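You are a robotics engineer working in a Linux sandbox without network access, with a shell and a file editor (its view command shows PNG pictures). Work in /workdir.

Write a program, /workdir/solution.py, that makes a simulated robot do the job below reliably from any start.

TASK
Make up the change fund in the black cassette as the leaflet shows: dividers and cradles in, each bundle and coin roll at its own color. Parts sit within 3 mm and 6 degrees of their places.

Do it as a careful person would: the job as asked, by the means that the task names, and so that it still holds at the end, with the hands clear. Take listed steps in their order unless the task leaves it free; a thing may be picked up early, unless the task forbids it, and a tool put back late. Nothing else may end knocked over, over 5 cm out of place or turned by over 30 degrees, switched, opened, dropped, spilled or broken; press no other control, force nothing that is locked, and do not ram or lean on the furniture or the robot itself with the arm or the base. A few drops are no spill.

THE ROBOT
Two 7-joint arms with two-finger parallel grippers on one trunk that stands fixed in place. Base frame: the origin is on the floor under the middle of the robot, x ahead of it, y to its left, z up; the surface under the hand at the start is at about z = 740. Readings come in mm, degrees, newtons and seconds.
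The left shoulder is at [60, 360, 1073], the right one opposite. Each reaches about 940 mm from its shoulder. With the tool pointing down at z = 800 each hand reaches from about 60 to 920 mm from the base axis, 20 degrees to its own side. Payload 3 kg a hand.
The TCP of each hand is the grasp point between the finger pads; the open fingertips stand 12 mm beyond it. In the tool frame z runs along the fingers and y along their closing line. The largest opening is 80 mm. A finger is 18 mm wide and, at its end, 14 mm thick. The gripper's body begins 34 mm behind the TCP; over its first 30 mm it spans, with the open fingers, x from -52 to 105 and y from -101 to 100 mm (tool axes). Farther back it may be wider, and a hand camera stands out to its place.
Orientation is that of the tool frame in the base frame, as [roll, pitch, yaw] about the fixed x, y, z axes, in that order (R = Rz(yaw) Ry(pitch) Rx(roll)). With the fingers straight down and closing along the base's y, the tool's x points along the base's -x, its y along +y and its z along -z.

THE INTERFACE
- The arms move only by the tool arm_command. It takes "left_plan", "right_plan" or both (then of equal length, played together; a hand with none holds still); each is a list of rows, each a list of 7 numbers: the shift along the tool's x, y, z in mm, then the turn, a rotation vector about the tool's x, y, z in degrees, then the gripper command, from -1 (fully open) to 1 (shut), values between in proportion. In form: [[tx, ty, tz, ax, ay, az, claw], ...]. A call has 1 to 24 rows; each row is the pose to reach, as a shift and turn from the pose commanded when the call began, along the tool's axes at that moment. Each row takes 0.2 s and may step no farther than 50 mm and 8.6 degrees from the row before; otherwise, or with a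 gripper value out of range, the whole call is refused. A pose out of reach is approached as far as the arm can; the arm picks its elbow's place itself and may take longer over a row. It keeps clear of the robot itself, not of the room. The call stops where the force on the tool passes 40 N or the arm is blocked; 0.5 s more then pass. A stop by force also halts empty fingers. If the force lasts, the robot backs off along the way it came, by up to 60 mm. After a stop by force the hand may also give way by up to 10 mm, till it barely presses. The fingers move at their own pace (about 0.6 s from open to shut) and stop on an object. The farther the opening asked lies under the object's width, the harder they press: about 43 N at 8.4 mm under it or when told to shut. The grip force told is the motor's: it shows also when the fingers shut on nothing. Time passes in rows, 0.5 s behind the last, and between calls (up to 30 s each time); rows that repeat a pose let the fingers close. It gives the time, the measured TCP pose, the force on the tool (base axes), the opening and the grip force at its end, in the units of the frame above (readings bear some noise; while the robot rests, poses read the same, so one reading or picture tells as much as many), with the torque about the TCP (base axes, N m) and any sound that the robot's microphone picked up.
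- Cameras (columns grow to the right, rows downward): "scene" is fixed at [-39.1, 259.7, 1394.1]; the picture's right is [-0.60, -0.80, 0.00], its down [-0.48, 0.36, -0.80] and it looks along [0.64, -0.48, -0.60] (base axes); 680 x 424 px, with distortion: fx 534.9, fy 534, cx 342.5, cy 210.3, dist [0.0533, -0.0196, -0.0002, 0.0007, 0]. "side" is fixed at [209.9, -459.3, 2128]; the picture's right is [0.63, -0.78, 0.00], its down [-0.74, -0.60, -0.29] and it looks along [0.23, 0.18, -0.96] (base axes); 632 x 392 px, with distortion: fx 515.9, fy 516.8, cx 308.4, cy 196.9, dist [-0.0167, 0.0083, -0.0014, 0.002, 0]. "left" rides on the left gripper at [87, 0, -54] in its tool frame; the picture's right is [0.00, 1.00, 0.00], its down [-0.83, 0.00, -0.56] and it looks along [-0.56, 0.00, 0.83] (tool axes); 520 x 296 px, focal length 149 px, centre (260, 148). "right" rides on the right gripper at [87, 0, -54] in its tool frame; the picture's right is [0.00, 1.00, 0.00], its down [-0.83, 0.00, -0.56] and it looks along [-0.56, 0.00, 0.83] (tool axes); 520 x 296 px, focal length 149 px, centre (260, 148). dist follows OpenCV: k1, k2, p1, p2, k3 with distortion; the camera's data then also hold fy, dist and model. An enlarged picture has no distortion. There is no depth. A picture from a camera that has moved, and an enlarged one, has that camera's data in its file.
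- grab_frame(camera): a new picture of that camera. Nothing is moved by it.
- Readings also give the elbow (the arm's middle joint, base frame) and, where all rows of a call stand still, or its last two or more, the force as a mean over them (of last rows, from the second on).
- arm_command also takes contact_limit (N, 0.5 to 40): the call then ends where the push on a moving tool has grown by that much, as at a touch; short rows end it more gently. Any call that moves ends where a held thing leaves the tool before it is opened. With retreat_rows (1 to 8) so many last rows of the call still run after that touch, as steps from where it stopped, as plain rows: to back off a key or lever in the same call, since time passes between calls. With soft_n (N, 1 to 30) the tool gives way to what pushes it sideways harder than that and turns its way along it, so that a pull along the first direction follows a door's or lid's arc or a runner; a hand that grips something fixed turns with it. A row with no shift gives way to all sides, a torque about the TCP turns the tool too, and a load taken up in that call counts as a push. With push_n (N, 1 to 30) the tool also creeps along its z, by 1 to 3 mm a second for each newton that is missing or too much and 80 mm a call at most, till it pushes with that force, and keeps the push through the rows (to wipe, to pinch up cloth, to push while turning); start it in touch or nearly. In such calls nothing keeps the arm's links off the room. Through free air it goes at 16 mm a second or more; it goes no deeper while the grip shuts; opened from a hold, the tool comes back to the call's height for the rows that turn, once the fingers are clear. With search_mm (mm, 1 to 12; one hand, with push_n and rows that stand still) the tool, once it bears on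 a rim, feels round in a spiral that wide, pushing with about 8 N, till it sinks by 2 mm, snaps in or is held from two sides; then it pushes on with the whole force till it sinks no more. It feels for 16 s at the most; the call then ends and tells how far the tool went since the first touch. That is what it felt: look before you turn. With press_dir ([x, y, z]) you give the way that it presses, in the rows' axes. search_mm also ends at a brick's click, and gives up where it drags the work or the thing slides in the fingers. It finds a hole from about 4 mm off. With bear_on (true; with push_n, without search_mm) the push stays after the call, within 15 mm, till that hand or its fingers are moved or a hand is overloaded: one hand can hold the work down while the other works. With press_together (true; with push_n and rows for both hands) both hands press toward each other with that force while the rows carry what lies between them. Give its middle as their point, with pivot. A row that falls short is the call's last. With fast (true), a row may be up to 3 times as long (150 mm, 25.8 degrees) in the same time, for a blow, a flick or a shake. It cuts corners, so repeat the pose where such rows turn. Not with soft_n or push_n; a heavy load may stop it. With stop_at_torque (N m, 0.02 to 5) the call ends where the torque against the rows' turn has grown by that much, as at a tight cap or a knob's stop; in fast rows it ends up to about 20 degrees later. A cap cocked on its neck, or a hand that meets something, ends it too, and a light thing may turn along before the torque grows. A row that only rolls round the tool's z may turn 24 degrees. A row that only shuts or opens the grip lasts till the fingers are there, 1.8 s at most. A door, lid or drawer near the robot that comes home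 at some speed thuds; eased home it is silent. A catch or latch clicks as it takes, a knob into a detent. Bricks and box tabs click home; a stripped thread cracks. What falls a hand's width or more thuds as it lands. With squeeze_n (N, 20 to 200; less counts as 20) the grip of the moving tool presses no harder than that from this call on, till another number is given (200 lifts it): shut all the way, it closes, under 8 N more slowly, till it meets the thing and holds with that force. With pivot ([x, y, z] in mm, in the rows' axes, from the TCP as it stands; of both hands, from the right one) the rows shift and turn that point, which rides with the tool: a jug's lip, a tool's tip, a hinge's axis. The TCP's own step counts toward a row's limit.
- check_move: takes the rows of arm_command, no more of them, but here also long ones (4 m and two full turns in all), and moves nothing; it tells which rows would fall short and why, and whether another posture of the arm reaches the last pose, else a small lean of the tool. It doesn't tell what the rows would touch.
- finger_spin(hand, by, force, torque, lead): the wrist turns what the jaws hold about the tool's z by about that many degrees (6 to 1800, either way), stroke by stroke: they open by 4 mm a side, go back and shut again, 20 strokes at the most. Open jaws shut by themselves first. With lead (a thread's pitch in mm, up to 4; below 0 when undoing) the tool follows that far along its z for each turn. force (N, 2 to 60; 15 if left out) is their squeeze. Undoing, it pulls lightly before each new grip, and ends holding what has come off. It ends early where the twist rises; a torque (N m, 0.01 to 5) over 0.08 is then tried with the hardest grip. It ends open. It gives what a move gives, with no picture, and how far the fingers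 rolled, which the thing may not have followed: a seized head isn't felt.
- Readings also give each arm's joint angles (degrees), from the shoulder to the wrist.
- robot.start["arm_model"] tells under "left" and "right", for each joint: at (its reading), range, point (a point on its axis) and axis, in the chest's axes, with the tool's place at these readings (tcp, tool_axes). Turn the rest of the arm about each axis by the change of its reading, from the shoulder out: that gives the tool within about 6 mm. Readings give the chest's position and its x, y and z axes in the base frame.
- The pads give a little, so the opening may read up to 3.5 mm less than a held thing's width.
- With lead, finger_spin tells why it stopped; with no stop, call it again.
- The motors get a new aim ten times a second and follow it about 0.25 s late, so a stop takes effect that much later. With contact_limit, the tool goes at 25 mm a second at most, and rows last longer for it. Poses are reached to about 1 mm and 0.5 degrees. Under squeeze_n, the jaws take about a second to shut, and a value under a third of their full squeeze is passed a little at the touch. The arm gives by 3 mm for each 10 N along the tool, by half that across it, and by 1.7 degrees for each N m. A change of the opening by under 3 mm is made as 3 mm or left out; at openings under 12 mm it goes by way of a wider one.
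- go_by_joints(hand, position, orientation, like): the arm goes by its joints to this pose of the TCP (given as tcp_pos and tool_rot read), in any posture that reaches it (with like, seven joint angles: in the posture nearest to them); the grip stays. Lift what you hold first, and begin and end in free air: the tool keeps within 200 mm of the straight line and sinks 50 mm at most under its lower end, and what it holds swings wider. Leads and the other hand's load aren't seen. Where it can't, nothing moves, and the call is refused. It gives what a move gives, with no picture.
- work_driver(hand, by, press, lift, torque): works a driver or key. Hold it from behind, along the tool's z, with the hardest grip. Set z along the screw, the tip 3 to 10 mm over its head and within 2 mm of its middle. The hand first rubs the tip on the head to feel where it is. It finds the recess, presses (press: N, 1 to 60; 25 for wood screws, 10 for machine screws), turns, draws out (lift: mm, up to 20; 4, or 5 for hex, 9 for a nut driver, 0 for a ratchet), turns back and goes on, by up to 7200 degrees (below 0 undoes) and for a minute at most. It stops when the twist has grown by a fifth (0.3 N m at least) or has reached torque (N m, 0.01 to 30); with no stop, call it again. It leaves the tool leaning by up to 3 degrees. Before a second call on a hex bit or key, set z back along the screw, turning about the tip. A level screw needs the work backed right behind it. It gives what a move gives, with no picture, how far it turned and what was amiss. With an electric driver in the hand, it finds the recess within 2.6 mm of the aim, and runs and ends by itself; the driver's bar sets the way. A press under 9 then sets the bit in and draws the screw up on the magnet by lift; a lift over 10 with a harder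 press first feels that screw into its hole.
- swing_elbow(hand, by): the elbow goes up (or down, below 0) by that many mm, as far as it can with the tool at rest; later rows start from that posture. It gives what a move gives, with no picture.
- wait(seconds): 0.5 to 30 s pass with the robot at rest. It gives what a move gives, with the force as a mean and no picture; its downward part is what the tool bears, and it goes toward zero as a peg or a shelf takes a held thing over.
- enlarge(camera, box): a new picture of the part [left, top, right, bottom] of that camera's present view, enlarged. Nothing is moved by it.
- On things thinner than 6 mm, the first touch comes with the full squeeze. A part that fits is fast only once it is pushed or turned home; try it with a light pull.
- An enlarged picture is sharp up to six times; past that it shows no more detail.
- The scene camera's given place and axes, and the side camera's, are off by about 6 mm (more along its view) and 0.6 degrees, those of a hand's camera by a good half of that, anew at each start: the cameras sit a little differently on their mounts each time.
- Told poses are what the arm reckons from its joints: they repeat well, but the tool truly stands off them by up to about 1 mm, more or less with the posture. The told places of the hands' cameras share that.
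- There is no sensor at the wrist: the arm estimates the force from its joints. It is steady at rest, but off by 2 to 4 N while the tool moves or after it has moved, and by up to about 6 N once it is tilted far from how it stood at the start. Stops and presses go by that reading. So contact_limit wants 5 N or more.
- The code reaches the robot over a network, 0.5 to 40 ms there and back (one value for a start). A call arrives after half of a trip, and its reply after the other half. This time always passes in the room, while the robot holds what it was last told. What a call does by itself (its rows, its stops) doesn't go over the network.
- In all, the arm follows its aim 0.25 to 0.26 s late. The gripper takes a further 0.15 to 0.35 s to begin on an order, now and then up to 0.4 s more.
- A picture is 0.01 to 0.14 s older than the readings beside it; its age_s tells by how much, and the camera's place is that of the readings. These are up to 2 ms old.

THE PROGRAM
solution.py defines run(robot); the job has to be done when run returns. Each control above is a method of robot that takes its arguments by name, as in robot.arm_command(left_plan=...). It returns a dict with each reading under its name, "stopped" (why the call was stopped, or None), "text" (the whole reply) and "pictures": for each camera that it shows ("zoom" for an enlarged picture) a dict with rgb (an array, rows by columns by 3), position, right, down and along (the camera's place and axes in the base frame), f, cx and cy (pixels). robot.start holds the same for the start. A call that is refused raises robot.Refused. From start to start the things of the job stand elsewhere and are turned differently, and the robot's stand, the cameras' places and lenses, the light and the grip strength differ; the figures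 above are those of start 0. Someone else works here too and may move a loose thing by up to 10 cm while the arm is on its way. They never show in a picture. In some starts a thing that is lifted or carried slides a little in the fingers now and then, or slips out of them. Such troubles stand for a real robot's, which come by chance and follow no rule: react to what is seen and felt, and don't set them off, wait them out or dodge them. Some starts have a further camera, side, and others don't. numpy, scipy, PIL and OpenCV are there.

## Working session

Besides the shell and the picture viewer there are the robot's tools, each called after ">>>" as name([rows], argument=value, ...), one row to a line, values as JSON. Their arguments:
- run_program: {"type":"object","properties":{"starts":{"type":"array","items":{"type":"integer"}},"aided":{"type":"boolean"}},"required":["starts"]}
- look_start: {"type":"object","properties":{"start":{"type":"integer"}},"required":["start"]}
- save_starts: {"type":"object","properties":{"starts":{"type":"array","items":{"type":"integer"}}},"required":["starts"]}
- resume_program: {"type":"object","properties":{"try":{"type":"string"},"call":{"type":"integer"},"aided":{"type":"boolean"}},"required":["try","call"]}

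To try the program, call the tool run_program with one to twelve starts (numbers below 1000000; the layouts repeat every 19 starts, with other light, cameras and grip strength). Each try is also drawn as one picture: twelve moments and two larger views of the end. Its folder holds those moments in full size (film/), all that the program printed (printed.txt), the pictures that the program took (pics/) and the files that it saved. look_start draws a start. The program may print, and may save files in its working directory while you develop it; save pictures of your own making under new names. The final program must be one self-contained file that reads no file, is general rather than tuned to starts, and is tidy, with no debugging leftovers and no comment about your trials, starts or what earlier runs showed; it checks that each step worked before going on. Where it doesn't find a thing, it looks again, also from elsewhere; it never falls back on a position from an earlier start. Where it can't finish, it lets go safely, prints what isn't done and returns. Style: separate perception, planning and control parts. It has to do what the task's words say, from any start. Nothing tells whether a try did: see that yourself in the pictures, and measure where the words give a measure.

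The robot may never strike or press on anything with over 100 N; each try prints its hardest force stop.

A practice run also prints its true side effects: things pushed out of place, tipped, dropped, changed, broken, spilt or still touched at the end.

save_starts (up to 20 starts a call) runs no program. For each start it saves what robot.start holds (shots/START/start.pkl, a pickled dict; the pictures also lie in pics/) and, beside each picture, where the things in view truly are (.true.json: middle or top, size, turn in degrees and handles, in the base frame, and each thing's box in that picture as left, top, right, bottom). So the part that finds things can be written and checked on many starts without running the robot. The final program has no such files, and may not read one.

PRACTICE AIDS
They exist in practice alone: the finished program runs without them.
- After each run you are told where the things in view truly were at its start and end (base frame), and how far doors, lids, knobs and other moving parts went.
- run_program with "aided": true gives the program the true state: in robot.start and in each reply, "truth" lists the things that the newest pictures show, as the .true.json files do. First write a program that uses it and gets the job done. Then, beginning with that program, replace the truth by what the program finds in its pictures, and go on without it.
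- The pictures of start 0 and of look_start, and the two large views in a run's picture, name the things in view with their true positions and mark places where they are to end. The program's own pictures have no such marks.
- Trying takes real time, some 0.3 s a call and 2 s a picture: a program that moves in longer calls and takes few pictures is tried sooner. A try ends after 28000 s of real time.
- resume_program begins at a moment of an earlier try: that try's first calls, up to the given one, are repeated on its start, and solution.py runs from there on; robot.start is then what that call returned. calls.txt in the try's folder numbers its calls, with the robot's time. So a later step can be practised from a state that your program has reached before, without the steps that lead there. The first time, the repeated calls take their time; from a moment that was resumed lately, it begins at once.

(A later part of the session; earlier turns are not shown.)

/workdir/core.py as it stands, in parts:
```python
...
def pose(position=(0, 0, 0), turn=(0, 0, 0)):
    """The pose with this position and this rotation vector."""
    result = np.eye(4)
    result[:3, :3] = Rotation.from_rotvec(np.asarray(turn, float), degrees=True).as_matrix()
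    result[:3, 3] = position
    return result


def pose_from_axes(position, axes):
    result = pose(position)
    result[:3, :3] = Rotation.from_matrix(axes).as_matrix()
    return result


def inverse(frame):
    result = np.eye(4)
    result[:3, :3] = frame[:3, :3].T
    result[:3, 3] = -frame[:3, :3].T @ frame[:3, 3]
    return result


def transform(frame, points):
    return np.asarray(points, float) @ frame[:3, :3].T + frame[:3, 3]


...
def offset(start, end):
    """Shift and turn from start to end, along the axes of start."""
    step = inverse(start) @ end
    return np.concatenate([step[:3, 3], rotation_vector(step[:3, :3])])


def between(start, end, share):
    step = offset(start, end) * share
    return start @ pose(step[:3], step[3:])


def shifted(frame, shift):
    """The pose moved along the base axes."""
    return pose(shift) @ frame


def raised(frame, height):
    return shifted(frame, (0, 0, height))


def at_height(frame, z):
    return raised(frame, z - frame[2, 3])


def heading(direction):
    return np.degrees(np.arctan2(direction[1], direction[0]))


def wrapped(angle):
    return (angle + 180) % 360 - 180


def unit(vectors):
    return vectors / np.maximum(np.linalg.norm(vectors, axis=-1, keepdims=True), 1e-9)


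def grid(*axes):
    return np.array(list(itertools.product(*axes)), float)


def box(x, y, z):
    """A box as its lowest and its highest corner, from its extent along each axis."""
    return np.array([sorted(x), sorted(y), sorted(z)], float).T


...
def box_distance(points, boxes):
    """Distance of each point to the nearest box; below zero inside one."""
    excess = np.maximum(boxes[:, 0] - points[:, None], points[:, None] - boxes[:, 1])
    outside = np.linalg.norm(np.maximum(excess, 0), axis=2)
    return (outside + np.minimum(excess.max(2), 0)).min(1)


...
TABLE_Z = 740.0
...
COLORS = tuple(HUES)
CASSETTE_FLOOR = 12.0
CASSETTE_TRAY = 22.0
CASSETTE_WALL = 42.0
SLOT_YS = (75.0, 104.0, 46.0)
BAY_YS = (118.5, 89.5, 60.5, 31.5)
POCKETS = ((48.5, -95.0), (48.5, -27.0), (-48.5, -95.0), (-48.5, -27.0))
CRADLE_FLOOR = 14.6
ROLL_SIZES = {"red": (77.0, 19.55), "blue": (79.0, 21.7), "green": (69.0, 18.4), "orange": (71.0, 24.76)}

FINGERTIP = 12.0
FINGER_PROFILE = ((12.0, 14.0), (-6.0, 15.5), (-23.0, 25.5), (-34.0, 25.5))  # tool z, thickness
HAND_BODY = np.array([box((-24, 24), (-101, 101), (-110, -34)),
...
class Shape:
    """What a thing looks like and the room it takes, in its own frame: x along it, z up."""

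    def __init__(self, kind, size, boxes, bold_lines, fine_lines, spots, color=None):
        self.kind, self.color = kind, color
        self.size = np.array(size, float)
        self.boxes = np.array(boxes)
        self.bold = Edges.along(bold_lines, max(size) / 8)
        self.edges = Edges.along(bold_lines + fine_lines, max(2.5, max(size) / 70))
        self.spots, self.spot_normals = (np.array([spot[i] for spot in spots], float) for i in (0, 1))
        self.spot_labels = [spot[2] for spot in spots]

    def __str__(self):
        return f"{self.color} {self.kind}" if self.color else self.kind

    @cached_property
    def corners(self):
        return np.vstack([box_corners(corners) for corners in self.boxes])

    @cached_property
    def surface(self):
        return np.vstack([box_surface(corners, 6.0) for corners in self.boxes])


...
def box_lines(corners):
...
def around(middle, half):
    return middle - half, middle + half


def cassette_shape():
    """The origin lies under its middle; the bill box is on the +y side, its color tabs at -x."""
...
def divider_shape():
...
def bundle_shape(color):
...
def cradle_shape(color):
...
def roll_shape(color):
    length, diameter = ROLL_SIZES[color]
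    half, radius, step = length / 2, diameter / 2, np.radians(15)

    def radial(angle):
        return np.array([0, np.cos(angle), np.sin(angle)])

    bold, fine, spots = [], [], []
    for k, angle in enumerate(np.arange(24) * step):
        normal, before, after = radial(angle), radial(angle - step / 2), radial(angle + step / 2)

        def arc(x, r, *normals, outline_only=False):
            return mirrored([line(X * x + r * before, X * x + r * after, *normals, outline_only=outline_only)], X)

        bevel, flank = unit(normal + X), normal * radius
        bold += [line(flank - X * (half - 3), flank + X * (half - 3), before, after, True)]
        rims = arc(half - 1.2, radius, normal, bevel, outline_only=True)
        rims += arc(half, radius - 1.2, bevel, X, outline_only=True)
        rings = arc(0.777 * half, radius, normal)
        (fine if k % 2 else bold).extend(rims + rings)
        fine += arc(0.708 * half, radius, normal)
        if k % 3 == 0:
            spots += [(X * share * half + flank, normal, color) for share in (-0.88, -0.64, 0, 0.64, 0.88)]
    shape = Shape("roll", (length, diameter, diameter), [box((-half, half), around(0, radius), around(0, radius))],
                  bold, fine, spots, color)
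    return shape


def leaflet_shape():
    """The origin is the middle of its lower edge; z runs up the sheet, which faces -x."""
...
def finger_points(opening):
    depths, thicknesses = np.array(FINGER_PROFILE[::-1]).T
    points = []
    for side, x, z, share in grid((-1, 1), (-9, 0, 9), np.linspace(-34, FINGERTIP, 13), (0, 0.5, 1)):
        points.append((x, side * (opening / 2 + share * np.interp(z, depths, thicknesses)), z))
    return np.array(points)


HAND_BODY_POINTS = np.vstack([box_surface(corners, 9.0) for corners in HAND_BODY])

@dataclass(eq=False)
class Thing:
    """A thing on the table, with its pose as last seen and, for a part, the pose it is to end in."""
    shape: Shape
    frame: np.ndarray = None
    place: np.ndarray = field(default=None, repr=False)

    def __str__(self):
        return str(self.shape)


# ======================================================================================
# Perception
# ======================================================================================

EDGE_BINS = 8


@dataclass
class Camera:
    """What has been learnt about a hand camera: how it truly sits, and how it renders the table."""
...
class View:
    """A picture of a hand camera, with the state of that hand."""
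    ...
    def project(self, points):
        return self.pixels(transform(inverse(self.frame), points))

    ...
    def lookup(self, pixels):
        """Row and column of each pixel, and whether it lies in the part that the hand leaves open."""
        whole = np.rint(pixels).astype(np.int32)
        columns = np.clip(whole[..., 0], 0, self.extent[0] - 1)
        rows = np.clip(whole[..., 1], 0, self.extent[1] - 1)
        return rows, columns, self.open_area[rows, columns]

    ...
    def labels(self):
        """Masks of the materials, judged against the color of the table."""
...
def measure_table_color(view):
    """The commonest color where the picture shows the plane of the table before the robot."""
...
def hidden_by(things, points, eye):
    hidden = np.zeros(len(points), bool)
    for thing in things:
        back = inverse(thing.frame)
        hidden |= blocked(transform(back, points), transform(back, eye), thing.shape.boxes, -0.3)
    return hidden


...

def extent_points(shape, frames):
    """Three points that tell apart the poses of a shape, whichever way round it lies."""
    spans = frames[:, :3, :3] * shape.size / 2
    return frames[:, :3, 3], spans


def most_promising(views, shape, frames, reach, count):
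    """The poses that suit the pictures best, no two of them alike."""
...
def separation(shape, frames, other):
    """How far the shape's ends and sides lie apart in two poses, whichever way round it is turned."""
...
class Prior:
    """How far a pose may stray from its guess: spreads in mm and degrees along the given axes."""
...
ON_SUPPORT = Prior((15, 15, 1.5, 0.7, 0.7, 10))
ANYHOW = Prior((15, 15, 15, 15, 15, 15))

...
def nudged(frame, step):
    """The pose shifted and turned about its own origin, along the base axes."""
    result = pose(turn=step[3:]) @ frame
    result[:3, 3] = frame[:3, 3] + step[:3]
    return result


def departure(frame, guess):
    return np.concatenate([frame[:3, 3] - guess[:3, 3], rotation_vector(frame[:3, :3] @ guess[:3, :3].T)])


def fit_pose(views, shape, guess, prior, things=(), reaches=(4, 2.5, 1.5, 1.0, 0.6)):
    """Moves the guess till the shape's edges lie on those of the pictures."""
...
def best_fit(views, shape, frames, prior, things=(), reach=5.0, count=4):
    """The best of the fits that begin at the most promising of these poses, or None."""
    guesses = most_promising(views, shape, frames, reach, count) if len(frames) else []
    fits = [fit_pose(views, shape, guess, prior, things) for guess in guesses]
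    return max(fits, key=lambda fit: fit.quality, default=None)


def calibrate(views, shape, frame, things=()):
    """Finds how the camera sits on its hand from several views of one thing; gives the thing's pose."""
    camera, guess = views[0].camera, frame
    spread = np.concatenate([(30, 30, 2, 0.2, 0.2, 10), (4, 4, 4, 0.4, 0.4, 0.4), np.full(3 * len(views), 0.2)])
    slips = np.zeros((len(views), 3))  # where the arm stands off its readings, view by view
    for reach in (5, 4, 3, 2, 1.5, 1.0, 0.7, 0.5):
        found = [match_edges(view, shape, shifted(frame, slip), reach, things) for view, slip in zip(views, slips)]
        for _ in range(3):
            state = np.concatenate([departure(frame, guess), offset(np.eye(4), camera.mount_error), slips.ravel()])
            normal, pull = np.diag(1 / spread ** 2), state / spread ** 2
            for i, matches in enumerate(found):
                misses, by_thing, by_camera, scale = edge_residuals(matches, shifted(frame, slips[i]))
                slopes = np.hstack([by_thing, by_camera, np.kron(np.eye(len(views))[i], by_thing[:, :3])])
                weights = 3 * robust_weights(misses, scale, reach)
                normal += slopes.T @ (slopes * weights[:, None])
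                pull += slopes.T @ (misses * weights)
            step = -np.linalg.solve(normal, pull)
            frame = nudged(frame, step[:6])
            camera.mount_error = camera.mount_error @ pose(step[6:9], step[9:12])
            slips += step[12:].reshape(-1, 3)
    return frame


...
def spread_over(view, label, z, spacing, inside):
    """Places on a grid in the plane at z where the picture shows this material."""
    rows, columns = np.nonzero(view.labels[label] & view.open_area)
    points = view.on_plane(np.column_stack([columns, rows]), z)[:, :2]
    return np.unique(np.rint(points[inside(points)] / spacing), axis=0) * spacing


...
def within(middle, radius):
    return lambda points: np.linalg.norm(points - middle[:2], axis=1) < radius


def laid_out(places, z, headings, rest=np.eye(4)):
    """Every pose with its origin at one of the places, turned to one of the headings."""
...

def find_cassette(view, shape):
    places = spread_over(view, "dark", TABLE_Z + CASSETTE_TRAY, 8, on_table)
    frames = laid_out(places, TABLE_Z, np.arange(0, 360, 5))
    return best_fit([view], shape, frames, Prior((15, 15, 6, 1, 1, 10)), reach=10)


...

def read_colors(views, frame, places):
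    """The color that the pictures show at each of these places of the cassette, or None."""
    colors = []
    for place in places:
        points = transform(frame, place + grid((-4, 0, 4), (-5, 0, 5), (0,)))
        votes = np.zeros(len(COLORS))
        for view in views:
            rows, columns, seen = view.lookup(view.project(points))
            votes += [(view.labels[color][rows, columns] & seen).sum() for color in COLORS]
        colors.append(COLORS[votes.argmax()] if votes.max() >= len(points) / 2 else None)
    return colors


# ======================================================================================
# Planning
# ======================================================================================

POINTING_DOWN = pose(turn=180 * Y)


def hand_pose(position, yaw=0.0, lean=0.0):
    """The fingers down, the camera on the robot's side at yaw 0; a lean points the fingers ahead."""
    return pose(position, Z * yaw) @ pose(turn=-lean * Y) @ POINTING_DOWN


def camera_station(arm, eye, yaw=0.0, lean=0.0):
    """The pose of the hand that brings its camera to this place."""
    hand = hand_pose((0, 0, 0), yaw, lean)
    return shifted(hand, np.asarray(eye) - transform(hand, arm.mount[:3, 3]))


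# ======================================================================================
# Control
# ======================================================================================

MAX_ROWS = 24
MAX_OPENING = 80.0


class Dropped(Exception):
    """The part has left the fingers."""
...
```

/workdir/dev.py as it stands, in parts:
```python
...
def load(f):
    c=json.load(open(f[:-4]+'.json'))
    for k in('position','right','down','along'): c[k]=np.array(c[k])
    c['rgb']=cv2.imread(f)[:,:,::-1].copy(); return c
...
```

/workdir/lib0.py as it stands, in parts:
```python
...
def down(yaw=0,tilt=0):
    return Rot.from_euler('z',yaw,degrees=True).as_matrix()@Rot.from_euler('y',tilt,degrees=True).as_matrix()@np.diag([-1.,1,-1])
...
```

View /workdir/v/a.png

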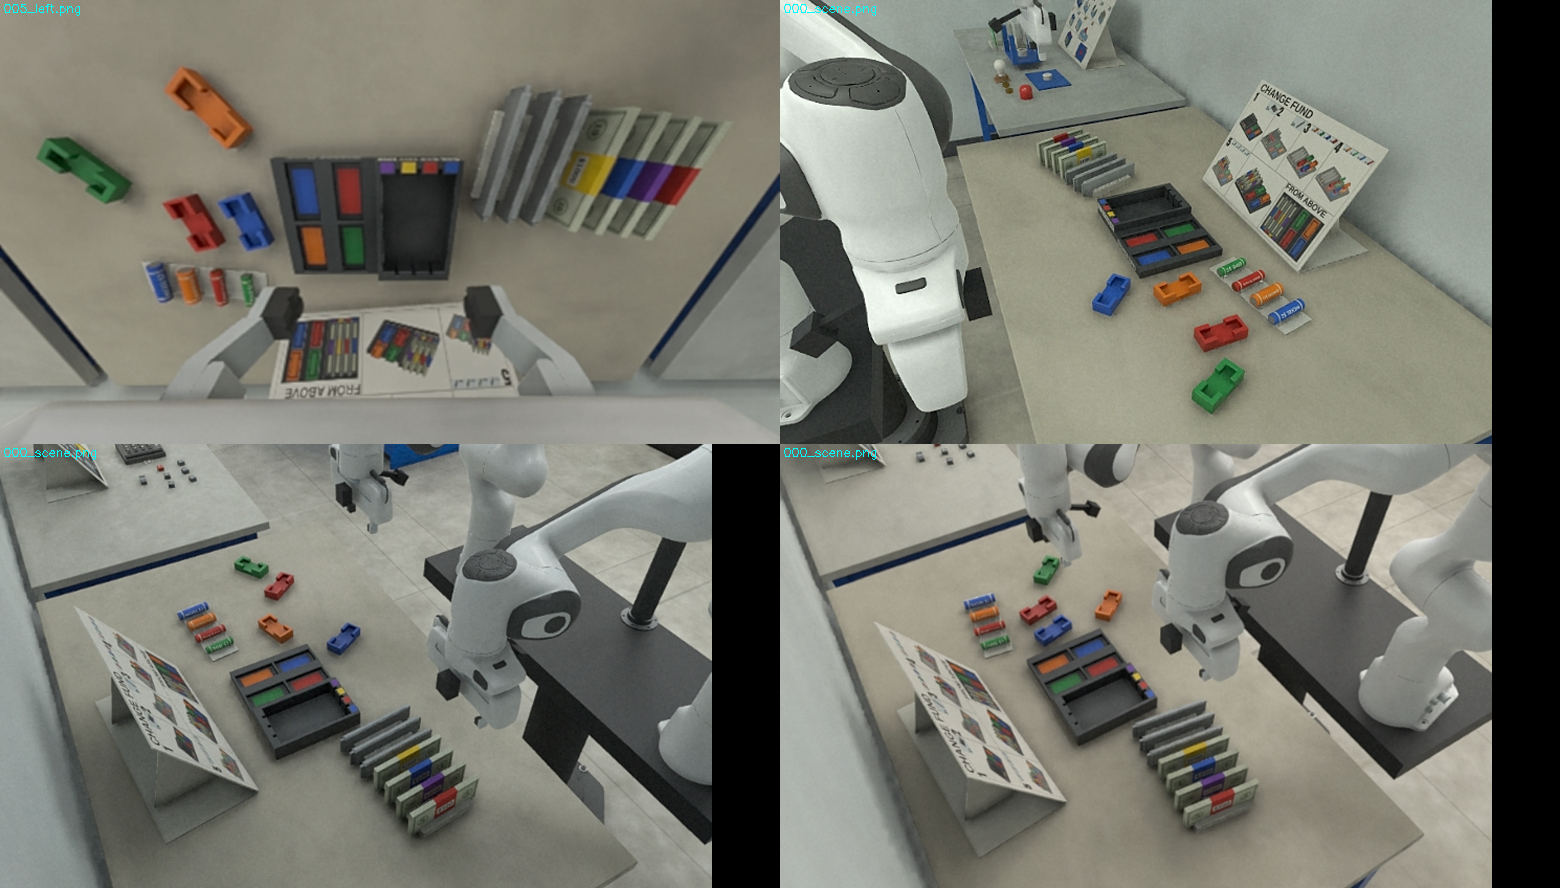

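```bash
cd /workdir && python3 - <<'EOF'
import re
p='src/2_models.py'; s=open(p).read()
s=s.replace("FINGER_PROFILE = ((12.0, 14.0), (-6.0, 15.5), (-23.0, 25.5), (-34.0, 25.5))  # tool z, thickness",
"FINGER_PROFILE = ((12.0, 14.4), (-5.5, 14.6), (-23.0, 25.5), (-34.0, 25.5))  # tool z, thickness")
s=s.replace("""    shape = Shape("roll", (length, diameter, diameter), [box((-half, half), around(0, radius), around(0, radius))],
                  bold, fine, spots, color)
    return shape
""","""    body = box((-half, half), around(0, radius), around(0, radius))
    return Shape("roll", (length, diameter, diameter), [body], bold, fine, spots, color)


def rack_shape():
    body = box((-60, 60), (-134, 134), (0, 20))
    return Shape("rack", (120, 268, 20), [body], box_lines(body), [], [((0, 0, 20), Z, "grey")])
""")
s=s.replace("""    @cached_property
    def surface(self):""","""    @cached_property
    def bounds(self):
        return np.array([[self.corners.min(0), self.corners.max(0)]])

    @cached_property
    def surface(self):""")
s=s.replace("""CRADLE_FLOOR = 14.6
""","""CRADLE_FLOOR = 14.6
HOLDER_FLOOR = 5.0  # of the rack and of the rolls' tray
""")
s=s[:s.index("@dataclass(eq=False)\nclass Thing")]+'''@dataclass(eq=False)
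class Thing:
    """A thing with its pose as last seen; a part also has its place, as a pose in the cassette."""
    shape: Shape
    frame: np.ndarray = None
    place: np.ndarray = None

    def __str__(self):
        return str(self.shape)

    @property
    def position(self):
        return self.frame[:3, 3]

    @property
    def corners(self):
        return transform(self.frame, self.shape.corners)
'''
open(p,'w').write(s)

p='src/3_perception.py'; s=open(p).read()
s=s.replace('''def extent_points(shape, frames):
    """Three points that tell apart the poses of a shape, whichever way round it lies."""
    spans = frames[:, :3, :3] * shape.size / 2
    return frames[:, :3, 3], spans


''','')
s=s.replace("(30, 30, 2, 0.2, 0.2, 10), (4, 4, 4, 0.4, 0.4, 0.4)","(30, 30, 1, 0.2, 0.2, 10), (5, 5, 6, 0.45, 0.45, 0.45)")
s=s[:s.index("def find_cassette")]+'''def read_colors(views, frame, places):
    """The color that the pictures show at each of these places of the cassette, or None."""
    colors = []
    for place in places:
        points = transform(frame, place + grid((-4, 0, 4), (-5, 0, 5), (0,)))
        votes = np.zeros(len(COLORS))
        for view in views:
            rows, columns, seen = view.lookup(view.project(points))
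            votes += [(view.labels[color][rows, columns] & seen).sum() for color in COLORS]
        colors.append(COLORS[votes.argmax()] if votes.max() >= len(points) / 2 else None)
    return colors


def better(*fits):
    return max((fit for fit in fits if fit), key=lambda fit: fit.quality, default=None)


def is_found(fit):
    return fit is not None and fit.quality >= FOUND


class Scene:
    """What is known of the things on the table, kept up to date from the pictures."""

    def __init__(self):
        self.cassette, self.leaflet, self.rack = Thing(cassette_shape()), Thing(leaflet_shape()), Thing(rack_shape())
        self.parts = []

    def things(self, without=None):
        everything = (self.cassette, self.leaflet, self.rack, *self.parts)
        return [thing for thing in everything if thing.frame is not None and thing is not without]

    def place_of(self, part, turn=0):
        return self.cassette.frame @ part.place @ pose(turn=Z * turn)

    def misplacement(self, part):
        """How far the part lies from its place, in mm and in degrees."""
        if part.frame is None:
            return np.inf, np.inf
        place = self.place_of(part)
        axes = [0] if part.shape.kind == "roll" else [0, 1, 2]
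        cosines = (part.frame[:3, axes] * place[:3, axes]).sum(0)
        cosines[:2] = np.abs(cosines[:2])
        return np.linalg.norm(part.position - place[:3, 3]), np.degrees(np.arccos(np.clip(cosines.min(), -1, 1)))

    def is_in_place(self, part):
        distance, angle = self.misplacement(part)
        return distance < 2.6 and angle < 4.5

    def loose_parts(self):
        return [part for part in self.parts if part.frame is not None and not self.is_in_place(part)]

    # ---- The fixed things ----

    def find_cassette(self, view):
        places = spread_over(view, "dark", TABLE_Z + CASSETTE_TRAY, 8, on_table)
        frames = laid_out(places, TABLE_Z, np.arange(0, 360, 5))
        fit = best_fit([view], self.cassette.shape, frames, Prior((15, 15, 6, 1, 1, 10)), reach=10)
        if is_found(fit):
            self.cassette.frame = fit.frame
        return is_found(fit)

    def refit_cassette(self, view, things):
        level = at_height(pose(self.cassette.position, Z * heading(self.cassette.frame[:3, 0])), TABLE_Z)
        fit = fit_pose([view], self.cassette.shape, level, Prior((10, 10, 1.5, 0.2, 0.2, 5)), things)
        log("  cassette", fit.support, fit.color, departure(fit.frame, self.cassette.frame))  #dbg
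        if fit.support >= FOUND:
            self.cassette.frame = fit.frame
        return fit.support >= FOUND

    def find_leaflet(self, views):
        places = self.cassette.position[:2] + grid(np.arange(120, 340, 8), np.arange(-300, 300, 10))
        frames = laid_out(places, TABLE_Z, np.arange(-30, 31, 3), pose(turn=Y * LEAFLET_TILT))
        fit = best_fit(views, self.leaflet.shape, frames, Prior((20, 20, 2, 1, 2, 10)), reach=12)
        log("leaflet", fit and (fit.support, fit.color, departure(fit.frame, np.eye(4))))  #dbg
        if is_found(fit):
            self.leaflet.frame = fit.frame

    def read_plan(self, views):
        """Lists the parts in the leaflet's order, each with the place that the cassette's colors give it."""
        frame = self.cassette.frame
        pockets = read_colors(views, frame, [np.array([x, y, CASSETTE_FLOOR]) for x, y in POCKETS])
        bays = read_colors(views, frame, [np.array([-91.5, y, CASSETTE_WALL]) for y in BAY_YS])
        if set(pockets) != set(ROLL_SIZES) or None in bays or len(set(bays)) < len(bays):
            return False
        seats = [(divider_shape(), (0, y), CASSETTE_FLOOR) for y in SLOT_YS]
        seats += [(cradle_shape(color), xy, CASSETTE_FLOOR) for color, xy in zip(pockets, POCKETS)]
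        seats += [(roll_shape(color), xy, CASSETTE_FLOOR + CRADLE_FLOOR) for color, xy in zip(pockets, POCKETS)]
        seats += [(bundle_shape(color), (0, y), CASSETTE_FLOOR) for color, y in zip(bays, BAY_YS)]
        self.parts = [Thing(shape, place=pose((*xy, floor + shape.size[2] / 2))) for shape, xy, floor in seats]
        return True

    def infer_rack(self):
        """Puts the rack under the row of dividers and bundles."""
        row = [part for part in self.loose_parts() if part.shape.kind in ("divider", "bundle")]
        if len(row) == len(SLOT_YS) + len(BAY_YS):
            middle = np.median([part.position for part in row], 0)
            self.rack.frame = at_height(pose(middle, Z * heading(row[0].frame[:3, 0])), TABLE_Z)

    # ---- The parts ----

    def search(self, part, views, inside):
        """The best fit of a part that stands the right way up where no other thing is."""
        shape, others = part.shape, self.things(without=part)
        floor = TABLE_Z + (0 if shape.kind == "cradle" else HOLDER_FLOOR)
        top = floor + shape.size[2]
        places = spread_over(views[0], shape.color or "grey", top - (8 if shape.kind == "cradle" else 1), 3, inside)
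        middles = np.column_stack([places, np.full(len(places), top - 4)])
        free = ~hidden_by(others, middles, views[0].eye)
        for other in others:
            free &= box_distance(transform(inverse(other.frame), middles), other.shape.bounds) > 4 \\
                if other is not self.rack else True
        frames = laid_out(places[free], top - shape.size[2] / 2, np.arange(-90, 90, 400 / shape.size[0]))
        return best_fit(views, shape, frames, ON_SUPPORT, others)

    def find_missing(self, parts, view):
        """Searches the whole table for those of the parts whose pose is not known."""
        for part in sorted(parts, key=lambda part: -part.shape.size[2]):
            if part.frame is None:
                fit = self.search(part, [view], on_table)
                log("survey", part, fit and (round(fit.support, 2), round(fit.color, 2), departure(fit.frame, np.eye(4))))  #dbg
                if is_found(fit):
                    part.frame = fit.frame

    def track(self, part, view):
        """Finds the part anew at or near its last pose; tells whether it was found."""
        others = self.things(without=part)
        fit = fit_pose([view], part.shape, part.frame, RESTING, others)
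        log("  track", round(fit.support, 2), round(fit.color, 2), departure(fit.frame, part.frame))  #dbg
        if fit.quality < SURE:
            fit = better(fit, self.search(part, [view], within(part.position, 150)))
            log("  searched", round(fit.support, 2), round(fit.color, 2), departure(fit.frame, part.frame))  #dbg
        if is_found(fit):
            part.frame = fit.frame
        return is_found(fit)

    def track_in_hand(self, part, view, grip):
        """The hand's pose in the held part, which may have slid between the pads since it was grip; or None."""
        prior = Prior((10, 0.7, 10, 1.0, 10, 0.7), view.tool[:3, :3])
        fit = fit_pose([view], part.shape, view.tool @ inverse(grip), prior)
        log("  in hand", round(fit.support, 2), round(fit.color, 2), offset(np.eye(4), inverse(view.tool) @ fit.frame @ grip))  #dbg
        if fit.quality < SURE:
            slides = grid(np.arange(-24, 25, 3), np.arange(-6, 19, 2), np.arange(-30, 31, 2.5))
            frames = np.array([view.tool @ pose((x, 0, z), Y * pitch) @ inverse(grip) for x, z, pitch in slides])
            fit = better(fit, best_fit([view], part.shape, frames, prior, reach=3, count=6))
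            log("  slid", round(fit.support, 2), round(fit.color, 2), offset(np.eye(4), inverse(view.tool) @ fit.frame @ grip))  #dbg
        if not is_found(fit):
            return None
        part.frame = fit.frame
        return inverse(fit.frame) @ view.tool
'''
s=s.replace("EDGE_BINS = 8\n","EDGE_BINS = 8\nFOUND, SURE = 0.6, 0.8  # qualities of a fit\n")
s=s.replace("ANYHOW = Prior(","RESTING = Prior((15, 15, 3, 2, 2, 10))\nANYHOW = Prior(")
open(p,'w').write(s)
p='src/2_models.py'; s=open(p).read()
s=s.replace("HOLDER_FLOOR =","LEAFLET_TILT = 33.0\nHOLDER_FLOOR =")
open(p,'w').write(s)
EOF
cat > src/4_planning.py <<'EOF'


# ======================================================================================
# Planning
# ======================================================================================

POINTING_DOWN = pose(turn=180 * Y)
WRIST_REACH, WRIST_OFFSET, HAND_LENGTH = 719.0, 88.0, 207.0
TWIST_RANGE = (-105.0, 150.0)
TRAVEL_ROOM = 22.0
STRAY = 100.0  # how far a loose part may have been moved since it was seen


@dataclass
class Handling:
    """How a kind of part is taken and put in."""
    side: str          # the arm that is asked first
    depth: float       # how far the fingertips reach below its top; below 0, how far they stay over its bottom
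    offsets: tuple     # where along it the fingers may take it
    entry: float       # how deep it sinks into its seat


HANDLING = {"divider": Handling("left", 12.0, (0, -20, 20), 30.0),
            "bundle": Handling("left", 16.0, (0, -20, 20), 44.0),
            "cradle": Handling("right", 14.0, (27, -27), 10.0),
            "roll": Handling("right", -2.0, (0, -4, 4), 11.5)}


@dataclass
class Grasp:
    grip: np.ndarray   # the hand's pose in the part
    width: float
    opening: float     # on the way to the part
    turn: float        # which way round the part goes into its place


def hand_pose(position, yaw=0.0, lean=0.0):
    """The fingers down, the camera on the robot's side at yaw 0; a lean points the fingers ahead."""
    return pose(position, Z * yaw) @ pose(turn=-lean * Y) @ POINTING_DOWN


def spare_reach(arm, hand):
    """How much farther the arm could stretch with its hand in this pose."""
    axis = hand[:3, 2]
    span = hand[:3, 3] - HAND_LENGTH * axis - arm.shoulder
    along = span @ axis
    return WRIST_REACH - np.hypot(np.linalg.norm(span - along * axis) - WRIST_OFFSET, along)


def bearing(arm, hand):
    return heading(hand[:3, 3] - arm.shoulder)


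def twist(arm, hand):
    """The hand's yaw against the direction in which the arm reaches, as the wrist has to turn for it."""
    return wrapped(heading(hand[:3, 1]) - 90 - bearing(arm, hand) - 45) + 45


def can_reach(arm, hand):
    return spare_reach(arm, hand) > 12 and TWIST_RANGE[0] < twist(arm, hand) < TWIST_RANGE[1]


def within_reach(arm, hand):
    """The pose, drawn toward the shoulder as far as the arm needs it."""
    inward = unit((arm.shoulder - hand[:3, 3]) * (1, 1, 0))
    steps = (shifted(hand, inward * distance) for distance in range(0, 400, 5))
    return next((step for step in steps if spare_reach(arm, step) > 20), hand)


def camera_station(arm, eye, yaw=0.0, lean=0.0):
    """The pose of the hand that brings its camera to this place, or as near as the arm reaches."""
    hand = hand_pose((0, 0, 0), yaw, lean)
    return within_reach(arm, shifted(hand, np.asarray(eye) - transform(hand, arm.mount[:3, 3])))


def sweep(arm, start, end, step, turn_step):
    """Poses on the straight line to end, easing in and out, turning the way that the wrist can."""
    turn = bearing(arm, end) + twist(arm, end) - bearing(arm, start) - twist(arm, start)
    unturned = nudged(end, np.append(np.zeros(5), -turn))
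    span = offset(start, unturned)
    rows = max(np.linalg.norm(span[:3]) / step, (np.linalg.norm(span[3:]) + abs(turn)) / turn_step, 0.1)
    shares = np.arange(1, np.ceil(1.3 * rows) + 1) / np.ceil(1.3 * rows)
    shares -= 0.3 * np.sin(2 * np.pi * shares) / (2 * np.pi)
    return [nudged(between(start, unturned, share), np.append(np.zeros(5), turn * share)) for share in shares]


def clearance(points, things):
    """The least distance of the points to the table and to these things."""
    gap = points[:, 2].min() - TABLE_Z
    for thing in things:
        local = transform(inverse(thing.frame), points)
        near = local[box_distance(local, thing.shape.bounds) < gap]
        if len(near):
            gap = min(gap, box_distance(near, thing.shape.boxes).min())
    return gap


def hand_points(opening):
    return np.vstack([finger_points(opening), HAND_BODY_POINTS])


class Airspace:
    """Where an arm, with what it holds, may travel."""

    def __init__(self, scene, arm):
        self.arm = arm
        self.things = scene.things(without=arm.load)
        self.loose = [part for part in scene.loose_parts() if part is not arm.load]
        self.bulk = hand_points(arm.asked_opening if arm.load is None else arm.opening)
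        if arm.load is not None:
            self.bulk = np.vstack([self.bulk, transform(inverse(arm.grip), arm.load.shape.surface)])

    def is_free(self, hand):
        points = transform(hand, self.bulk)
        for part in self.loose:
            near = np.linalg.norm(points[:, :2] - part.position[:2], axis=1) < part.shape.size[0] / 2 + STRAY
            if (points[near, 2] < part.corners[:, 2].max() + TRAVEL_ROOM).any():
                return False
        return clearance(points, self.things) >= TRAVEL_ROOM

    def over(self, hand):
        """The lowest free pose at or over this one."""
        heights = (raised(hand, height) for height in range(0, 250, 5))
        return next((higher for higher in heights if self.is_free(higher)), raised(hand, 250))

    def route(self, goal):
        """Corners of the way to the goal: up, across as low as is free, and down."""
        ends = self.over(self.arm.aim), self.over(goal)
        for level in np.arange(min(end[2, 3] for end in ends), TABLE_Z + 380, 10):
            first, second = (at_height(end, max(level, end[2, 3])) for end in ends)
            if all(self.is_free(hand) for hand in sweep(self.arm, first, second, 25, 12)):
                break
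        return [first, second, goal]


def grips_of(shape):
    """The poses in which a hand may hold an upright part, each with what speaks against it."""
    handling = HANDLING[shape.kind]
    tips = shape.size[2] / 2 - handling.depth if handling.depth > 0 else -shape.size[2] / 2 - handling.depth
    for yaw, lean, x in itertools.product((0, 180), (0, 7, 14, 21, 28, -7, -14, -21, -28), handling.offsets):
        height = tips + FINGERTIP * np.cos(np.radians(lean)) + 9 * abs(np.sin(np.radians(lean)))
        grip = pose(turn=Z * yaw) @ hand_pose((x, 0, height), 0, lean)
        yield grip, 0.15 * abs(lean) + 0.3 * handling.offsets.index(x)


def best_opening(hand, width, things):
    """The opening that leaves the fingers most room on both sides, and that room."""
    rooms = {width + 2 * gap: min(gap, clearance(transform(hand, finger_points(width + 2 * gap))[::1], things) + 0.5)
             for gap in (8, 6, 4.5, 3, 2, 1.5)}
    opening = max(rooms, key=rooms.get)
    return opening, rooms[opening]


def plan_grasp(scene, arm, part):
    """The grasp with most room for the hand where the part is and where it goes; None if there is none."""
    things, width = scene.things(without=part), part.shape.size[1]
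    best, best_score = None, -np.inf
    for grip, cost in sorted(grips_of(part.shape), key=lambda entry: entry[1]):
        taking = part.frame @ grip
        if 2 * AMPLE - cost <= best_score or not (can_reach(arm, taking) and can_reach(arm, raised(taking, 70))):
            continue
        opening, room = best_opening(taking, width, things)
        room = min(room, clearance(transform(taking, HAND_BODY_POINTS), things) / 3, AMPLE)
        for turn in (0, 180):
            putting = scene.place_of(part, turn) @ grip
            if room < 0 or not (can_reach(arm, putting) and can_reach(arm, raised(putting, 90))):
                continue
            room_there = min(clearance(transform(putting, finger_points(width)), things),
                             clearance(transform(putting, HAND_BODY_POINTS), things) / 3, AMPLE)
            score = room + room_there - cost - 0.02 * (abs(twist(arm, taking)) + abs(twist(arm, putting)))
            if room_there >= 0 and score > best_score:
                best, best_score = Grasp(grip, width, opening, turn), score
    return best
EOF
sed -i 's/^STRAY = 100.0 .*/&\nAMPLE = 4.0    # more room than this around the fingers is no better/' src/4_planning.py
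sed -i 's/)\[::1\], things)/), things)/' src/4_planning.py
cat > src/5_control.py <<'EOF'


# ======================================================================================
# Control
# ======================================================================================

MAX_ROWS = 24
MAX_OPENING = 80.0
PAD_GIVE = 4.5


class Setback(Exception):
    """A step did not work; the part has to be tried afresh."""


class Dropped(Setback):
    """The part has left the fingers."""


class Arm:
    """One arm with its gripper and camera."""

    def __init__(self, robot, side):
        self.robot, self.side = robot, side
        self.camera = Camera()
        self.sign = 1 if side == "left" else -1
        chest = pose_from_axes(robot.start["chest position"], np.array(robot.start["chest axes"]).T)
        self.shoulder = transform(chest, robot.start["arm_model"][side]["point"][0])
        self.load, self.grip, self.grip_width = None, None, 0.0
        self.read(robot.start)
        self.aim = self.tool
        self.asked_opening = self.opening
        self.lens = robot.start["pictures"][side]
        self.mount = inverse(self.tool) @ self.view_of(self.lens).told

    def read(self, reply):
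        turn = Rotation.from_euler("xyz", reply[f"{self.side}_tool_rot"], degrees=True)
        self.tool = pose(reply[f"{self.side}_tcp_pos"], turn.as_rotvec(degrees=True))
        self.opening = reply[f"{self.side}_opening"]
        self.force = np.array(reply[f"{self.side}_wrist_force"])
        log.time = reply["t"]  #dbg

    def check_load(self, stopped=None):
        if self.load is not None and self.opening < self.grip_width - 3:
            part, self.load = self.load, None
            part.frame = self.tool @ inverse(self.grip)
            raise Dropped(f"the {part} slipped out of the fingers")

    # ---- Moving ----

    def follow(self, poses, **options):
        """Goes through the poses, one to a row; gives the reason if the arm was stopped."""
        claw = float(np.clip(1 - 2 * self.asked_opening / MAX_OPENING, -1, 1))
        for first in range(0, len(poses), MAX_ROWS):
            batch = poses[first:first + MAX_ROWS]
            rows = [[*map(float, offset(self.aim, target)), claw] for target in batch]
            reply = self.robot.arm_command(**{f"{self.side}_plan": rows}, **options)
            self.read(reply)
            miss = offset(batch[-1], self.tool)
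            stopped = reply["stopped"] or (np.linalg.norm(miss[:3]) > 5 or np.linalg.norm(miss[3:]) > 3) and "fell short"
            self.aim = self.tool if stopped else between(batch[-1], self.tool, 0.0 if options else 0.2)
            if stopped: log("    stop:", stopped[:150], "miss", miss, "F", self.force, "op", self.opening)  #dbg
            self.check_load(stopped)
            if stopped:
                return stopped
        return None

    def move(self, *corners, step=45.0, **options):
        """Goes straight from corner to corner, by at most step mm a row."""
        poses = [self.aim]
        for corner in corners:
            if np.abs(offset(poses[-1], corner)).max() > 0.02:
                poses += sweep(self, poses[-1], corner, step, 8.3)
        return self.follow(poses[1:], **options)

    def settle(self, target, lever, tolerance):
        """Corrects the pose till points a lever's length along the tool's x lie within the tolerance."""
        for _ in range(6):
            miss = departure(self.tool, target)
            ends = transform(self.tool, [X * lever, -X * lever]) - transform(target, [X * lever, -X * lever])
            log("    settle", miss, np.abs(ends[:, :2]).max().round(2))  #dbg
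            if np.abs(ends[:, :2]).max() < tolerance and np.abs(miss[2:]).max() < 0.8:
                break
            self.follow([nudged(self.aim, -0.7 * miss)])
        self.aim = shifted(target, Z * miss[2])

    def sink(self, z, force, step):
        """Lowers the hand to this height or till it meets the force; tells whether it met it."""
        count = max(1, int(np.ceil((self.aim[2, 3] - z) / step)))
        heights = np.linspace(self.aim[2, 3], z, count + 1)[1:]
        return self.follow([at_height(self.aim, height) for height in heights], contact_limit=force) is not None

    def rest(self):
        self.read(self.robot.wait(seconds=0.5))
        self.check_load()

    # ---- Gripping ----

    def set_opening(self, opening):
        self.asked_opening = opening
        self.follow([self.aim])
        for _ in range(4):
            before = self.opening
            self.rest()
            log("    opening", opening, before, self.opening, self.force)  #dbg
            if abs(self.opening - before) < 0.3:
                break

    def take(self, part, width):
        """Shuts the fingers; tells whether they have met the part."""
        self.set_opening(0.0)
        if not width - PAD_GIVE < self.opening < width + 2:
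            return False
        self.load, self.grip, self.grip_width = part, inverse(part.frame) @ self.tool, self.opening
        return True

    def let_go(self, opening):
        self.load.frame, self.load = self.tool @ inverse(self.grip), None
        self.set_opening(opening)

    # ---- Looking ----

    def view_of(self, picture):
        return View(picture, self.camera, self.tool, self.opening)

    def look(self, points=None):
        """A picture, enlarged to these points if any are given."""
        self.rest()
        if points is None:
            return self.view_of(self.robot.grab_frame(camera=self.side)["pictures"][self.side])
        size = np.array(self.lens["rgb"].shape[1::-1], float)
        placed = transform(inverse(self.tool @ self.mount @ self.camera.mount_error), points)
        pixels = [self.lens["cx"], self.lens["cy"]] + self.lens["f"] * placed[:, :2] / np.maximum(placed[:, 2:], 1)
        low, high = np.clip(pixels.min(0) - 6, 0, size), np.clip(pixels.max(0) + 6, 0, size)
        half = size / 2 * np.clip(((high - low) / size).max(), 0.2, 1)
        middle = np.clip((low + high) / 2, half, size - half)
        window = [float(edge) for edge in (*(middle - half), *(middle + half))]
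        return self.view_of(self.robot.enlarge(camera=self.side, box=window)["pictures"]["zoom"])
EOF
cat > src/6_job.py <<'EOF'


# ======================================================================================
# The job
# ======================================================================================

SURVEY_STATIONS = (((500, 330, 1080), 0, -8), ((600, 120, 1060), -15, -8), ((420, 560, 1080), 20, -5),
                   ((330, 200, 1060), 0, -20), ((700, 420, 1040), 0, 0))  # eye, yaw, lean; for the left arm
CALIBRATION_STATIONS = (((-140, 20, 250), 0, 8), ((-70, 140, 200), -55, 0),
                        ((-40, 20, 230), -15, -22), ((-120, -30, 190), 20, 0))  # the same, from the cassette


class Job:
    def __init__(self, robot):
        self.scene = Scene()
        self.arms = {side: Arm(robot, side) for side in ("left", "right")}

    # ---- Getting about ----

    def travel(self, arm, goal):
        if arm.move(*Airspace(self.scene, arm).route(goal)):
            raise Setback(f"the {arm.side} arm was stopped on its way")

    def park(self, arm):
        self.travel(arm, hand_pose((430, 540 * arm.sign, TABLE_Z + 260)))

    def call_up(self, side):
        """The arm of this side, with the other one out of its way."""
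        for arm in self.arms.values():
            if arm.side != side:
                self.park(arm)
        return self.arms[side]

    def views_of_table(self, arm):
        """Wide pictures from one station after another."""
        for (x, y, z), yaw, lean in SURVEY_STATIONS:
            arm.asked_opening = MAX_OPENING
            self.travel(arm, camera_station(arm, (x, y * arm.sign, z), yaw * arm.sign, lean))
            view = arm.look()
            if arm.camera.table_color is None:
                arm.camera.table_color = measure_table_color(view)
            yield view

    # ---- Getting to know the table ----

    def survey(self, arm):
        """Finds the cassette, learns on it how the arm's camera sits, and finds that arm's parts."""
        scene = self.scene
        for overview in self.views_of_table(arm):
            if scene.cassette.frame is not None or scene.find_cassette(overview):
                break
        else:
            raise Setback("the cassette was not found")
        views = []
        for (x, y, z), yaw, lean in CALIBRATION_STATIONS:
            eye = scene.cassette.position + (x, y * arm.sign, z)
            self.travel(arm, camera_station(arm, eye, yaw * arm.sign, lean))
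            views.append(arm.look(scene.cassette.corners if views else None))
        scene.cassette.frame = calibrate(views, scene.cassette.shape, scene.cassette.frame)
        log("calibrated", departure(scene.cassette.frame, np.eye(4)), offset(np.eye(4), arm.camera.mount_error))  #dbg
        if not scene.parts and not scene.read_plan(views):
            raise Setback("the colors of the cassette could not be read")
        if scene.leaflet.frame is None:
            scene.find_leaflet([views[0], overview])
        own = [part for part in scene.parts if HANDLING[part.shape.kind].side == arm.side]
        scene.find_missing(own, overview)
        if scene.rack.frame is None:
            scene.infer_rack()

    def search_table(self, arm, part):
        for view in self.views_of_table(arm):
            self.scene.find_missing([part], view)
            if part.frame is not None:
                return
        raise Setback(f"the {part} was not found")

    # ---- One part ----

    def pick(self, arm, part):
        scene = self.scene
        for _ in range(4):
            if part.frame is None:
                self.search_table(arm, part)
            grasp = plan_grasp(scene, arm, part)
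            if grasp is None:
                raise Setback(f"there is no room to take the {part}")
            log(" grasp", grasp.grip[:3, 3], offset(POINTING_DOWN, grasp.grip)[3:], grasp.opening, grasp.turn)  #dbg
            arm.asked_opening = grasp.opening
            self.travel(arm, Airspace(scene, arm).over(part.frame @ grasp.grip))
            expected = part.frame
            if not scene.track(part, arm.look()):
                part.frame = None
            elif separation(part.shape, part.frame, expected) < 6:
                break
        else:
            raise Setback(f"the {part} did not keep still")
        target = part.frame @ grasp.grip
        reach_in = part.corners[:, 2].max() - transform(target, finger_points(grasp.opening))[:, 2].min()
        approach = raised(target, reach_in + 4)
        arm.move(approach)
        arm.settle(approach, 10, 0.6)
        blocked_on_way = arm.sink(target[2, 3], 8, 4) and arm.tool[2, 3] > target[2, 3] + 3
        if blocked_on_way or not arm.take(part, grasp.width):
            arm.set_opening(grasp.opening)
            raise Setback(f"the fingers missed the {part}")
        return grasp

    def put(self, arm, part, grasp):
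        scene, entry = self.scene, HANDLING[part.shape.kind].entry
        for attempt in range(4):
            self.travel(arm, Airspace(scene, arm).over(scene.place_of(part, grasp.turn) @ arm.grip))
            view = arm.look()
            grip = scene.track_in_hand(part, view, arm.grip)
            arm.grip = arm.grip if grip is None else grip
            scene.refit_cassette(view, scene.things(without=scene.cassette))
            target = scene.place_of(part, grasp.turn) @ arm.grip
            approach = raised(target, entry + 3)
            arm.move(at_height(target, arm.aim[2, 3]), approach)
            arm.settle(approach, part.shape.size[0] / 2, 0.5)
            before = arm.force  #dbg
            arm.sink(target[2, 3] - 2, 10, 2.5)
            log("  sunk", departure(arm.tool, target), arm.force - before)  #dbg
            if arm.tool[2, 3] < target[2, 3] + 1.5:
                break
        else:
            raise Setback(f"the {part} did not go in")
        opening, _ = best_opening(arm.tool, grasp.width, scene.things(without=part))
        arm.let_go(min(opening, grasp.width + 6))

    def inspect(self, arm, part):
        self.travel(arm, Airspace(self.scene, arm).over(arm.aim))
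        view = arm.look()
        self.scene.refit_cassette(view, self.scene.things(without=self.scene.cassette))
        if not self.scene.track(part, view):
            part.frame = None
        log(" result", part, self.scene.misplacement(part))  #dbg

    def install(self, part):
        arm = self.call_up(HANDLING[part.shape.kind].side)
        log("==", part)  #dbg
        grasp = self.pick(arm, part)
        self.put(arm, part, grasp)
        self.inspect(arm, part)

    def run(self):
        for side in ("right", "left"):
            self.survey(self.call_up(side))
        for part in self.scene.parts:
            self.install(part)
        for arm in self.arms.values():
            self.park(arm)


def run(robot):
    try:
        Job(robot).run()
    except Setback as setback:
        print(setback)
EOF
cat > dbg.py <<'EOF'


np.set_printoptions(precision=2, suppress=True, linewidth=220, legacy='1.25')
def log(*a):
    print(f"{log.time:6.1f}", *[round(float(x), 2) if isinstance(x, float) else x for x in a])
log.time = 0
EOF
cat > build.sh <<'EOF'
#!/bin/bash
# build.sh [extra dev files...] | build.sh final
cd /workdir
cat src/[0-9]_*.py dbg.py > core.py
if [ "$1" = final ]; then cat src/[0-9]_*.py | grep -v '#dbg$' > solution.py; else cat core.py "$@" > solution.py; fi
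python3 -m py_compile solution.py
EOF
./build.sh; python3 -c "import numpy; print(numpy.__version__); import core"
```

```text
2.3.5
```

>>> run_program(starts=[3])

```text
start 3: the program ran to its end; ended at 87 s after 47 calls; force stops 0; side effects: none; picture: runs/008_start3/film.png
truly, at the start (base frame, mm): bill divider middle [683.0, 107.0, 767.0], turned 26.0 degrees; bill divider middle [666.0, 141.0, 767.0], turned 26.0 degrees; bill divider middle [649.0, 175.0, 767.0], turned 26.0 degrees; one dollar bundle middle [615.0, 243.0, 778.0], turned 26.0 degrees; five dollar bundle middle [582.0, 311.0, 778.0], turned 26.0 degrees; ten dollar bundle middle [632.0, 209.0, 778.0], turned 26.0 degrees; twenty dollar bundle middle [599.0, 277.0, 778.0], turned 26.0 degrees; red coin cradle middle [592.0, -392.0, 753.0], turned -83.0 degrees; penny roll middle [705.0, -374.0, 755.0], turned -83.0 degrees; blue coin cradle middle [427.0, -190.0, 753.0], turned 91.0 degrees; nickel roll middle [717.0, -477.0, 756.0], turned -83.0 degrees; green coin cradle middle [502.0, -567.0, 753.0], turned -34.0 degrees; dime roll middle [699.0, -323.0, 754.0], turned -83.0 degrees; orange coin cradle middle [421.0, -423.0, 753.0], turned 6.0 degrees; quarter roll middle [711.0, -425.0, 757.0], turned -83.0 degrees; change fund cassette middle [625.0, -130.0, 761.0], turned -90.0 degrees
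truly, at the end (base frame, mm): bill divider middle [683.0, 107.0, 767.0], turned 26.0 degrees; bill divider middle [666.0, 141.0, 767.0], turned 26.0 degrees; bill divider middle [642.0, 186.0, 768.0], turned 26.0 degrees; one dollar bundle middle [615.0, 243.0, 778.0], turned 26.0 degrees; five dollar bundle middle [582.0, 311.0, 778.0], turned 26.0 degrees; ten dollar bundle middle [631.0, 212.0, 778.0], turned 26.0 degrees; twenty dollar bundle middle [599.0, 277.0, 778.0], turned 26.0 degrees; red coin cradle middle [592.0, -392.0, 753.0], turned -83.0 degrees; penny roll middle [705.0, -374.0, 755.0], turned -83.0 degrees; blue coin cradle middle [427.0, -190.0, 753.0], turned 91.0 degrees; nickel roll middle [717.0, -477.0, 756.0], turned -83.0 degrees; green coin cradle middle [502.0, -567.0, 753.0], turned -34.0 degrees; dime roll middle [699.0, -323.0, 754.0], turned -83.0 degrees; orange coin cradle middle [421.0, -423.0, 753.0], turned 6.0 degrees; quarter roll middle [711.0, -425.0, 757.0], turned -83.0 degrees; bill rack middle [632.0, 209.0, 750.0], turned 26.0 degrees
  18.6 calibrated [ 625.07 -129.65  739.18    0.01    0.01    0.05] [ 3.58 -0.29  1.49  0.08  0.12 -0.26]
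  18.6 leaflet (0.8453038674033149, 0.8077763570512919, array([ 807.85, -198.94,  741.85,   -1.63,   31.76,    3.37]))
  18.6 survey orange cradle (0.8, 1.0, array([ 420.97, -423.16,  752.73,    0.12,    0.09,  -83.48]))
  18.6 survey green cradle (0.88, 0.94, array([ 502.02, -566.62,  752.33,   -0.08,   -0.31,   56.2 ]))
  18.6 survey blue cradle (0.88, 1.0, array([ 426.6 , -189.7 ,  752.66,    0.28,    0.26,    0.95]))
  18.6 survey red cradle (0.91, 1.0, array([ 592.03, -391.89,  752.51,    0.2 ,   -0.23,    7.03]))
  18.6 survey orange roll (0.74, 0.9, array([ 712.48, -425.11,  757.11,    0.  ,    0.08,    3.78]))
  18.6 survey blue roll (0.92, 0.83, array([ 716.86, -475.68,  755.63,   -0.  ,    0.06,    7.47]))
  18.6 survey red roll (0.76, 0.89, array([ 705.65, -372.88,  754.47,   -0.01,    0.13,    6.32]))
  18.6 survey green roll (0.65, 0.42, array([ 695.16, -323.18,  754.07,   -0.  ,    0.1 ,    4.95]))
  42.1 calibrated [ 624.3  -129.63  738.77    0.04    0.08   -0.07] [-1.56 -0.6  -2.59  0.04  0.08  0.08]
  42.1 survey blue bundle (0.83, 0.92, array([615.26, 242.34, 776.58,  -1.04,  -0.51,  26.35]))
  42.1 survey red bundle (0.9, 1.0, array([580.73, 311.26, 777.01,   0.45,  -0.14,  26.35]))
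  42.1 survey yellow bundle (0.94, 1.0, array([631.5 , 208.69, 776.85,  -0.42,   0.06,  26.14]))
  42.1 survey purple bundle (0.93, 0.94, array([597.97, 276.71, 777.59,  -1.08,  -0.49,  26.4 ]))
  42.1 survey divider (0.43, 0.93, array([432.51, 559.81, 766.95,  -0.11,  -0.11,  -1.23]))
  42.1 survey divider (0.43, 0.93, array([432.51, 559.81, 766.95,  -0.11,  -0.11,  -1.23]))
  42.1 survey divider (0.43, 0.93, array([432.51, 559.81, 766.95,  -0.11,  -0.11,  -1.23]))
  61.7 == divider
  66.0 survey divider (0.44, 1.0, array([437.18, 559.38, 767.14,  -0.43,  -0.07,  -0.74]))
  75.1 survey divider (0.66, 1.0, array([649.02, 174.71, 766.78,  -1.07,  -0.22,  26.24]))
  75.1  grasp [ 0.  0. 22.] [0. 0. 0.] 15.0 0
  81.5   track 0.84 1.0 [-0.01 -0.   -1.15  0.44 -0.37  0.11]
  82.5     settle [ 0.1   0.28  0.17 -0.04 -0.03 -0.04] 0.29
  85.9     opening 0.0 11.1 11.1 [-0.4 -1.6 -0.2]
  87.4     stop: stopped in row 5 (left hand): the held thing left the tool; the commanded pose is now the measured one miss [-18.41 186.8  -32.52   0.39  -0.57 -21.62] F [0.1 0.3 1.8] op 0.0
the divider slipped out of the fingers
```

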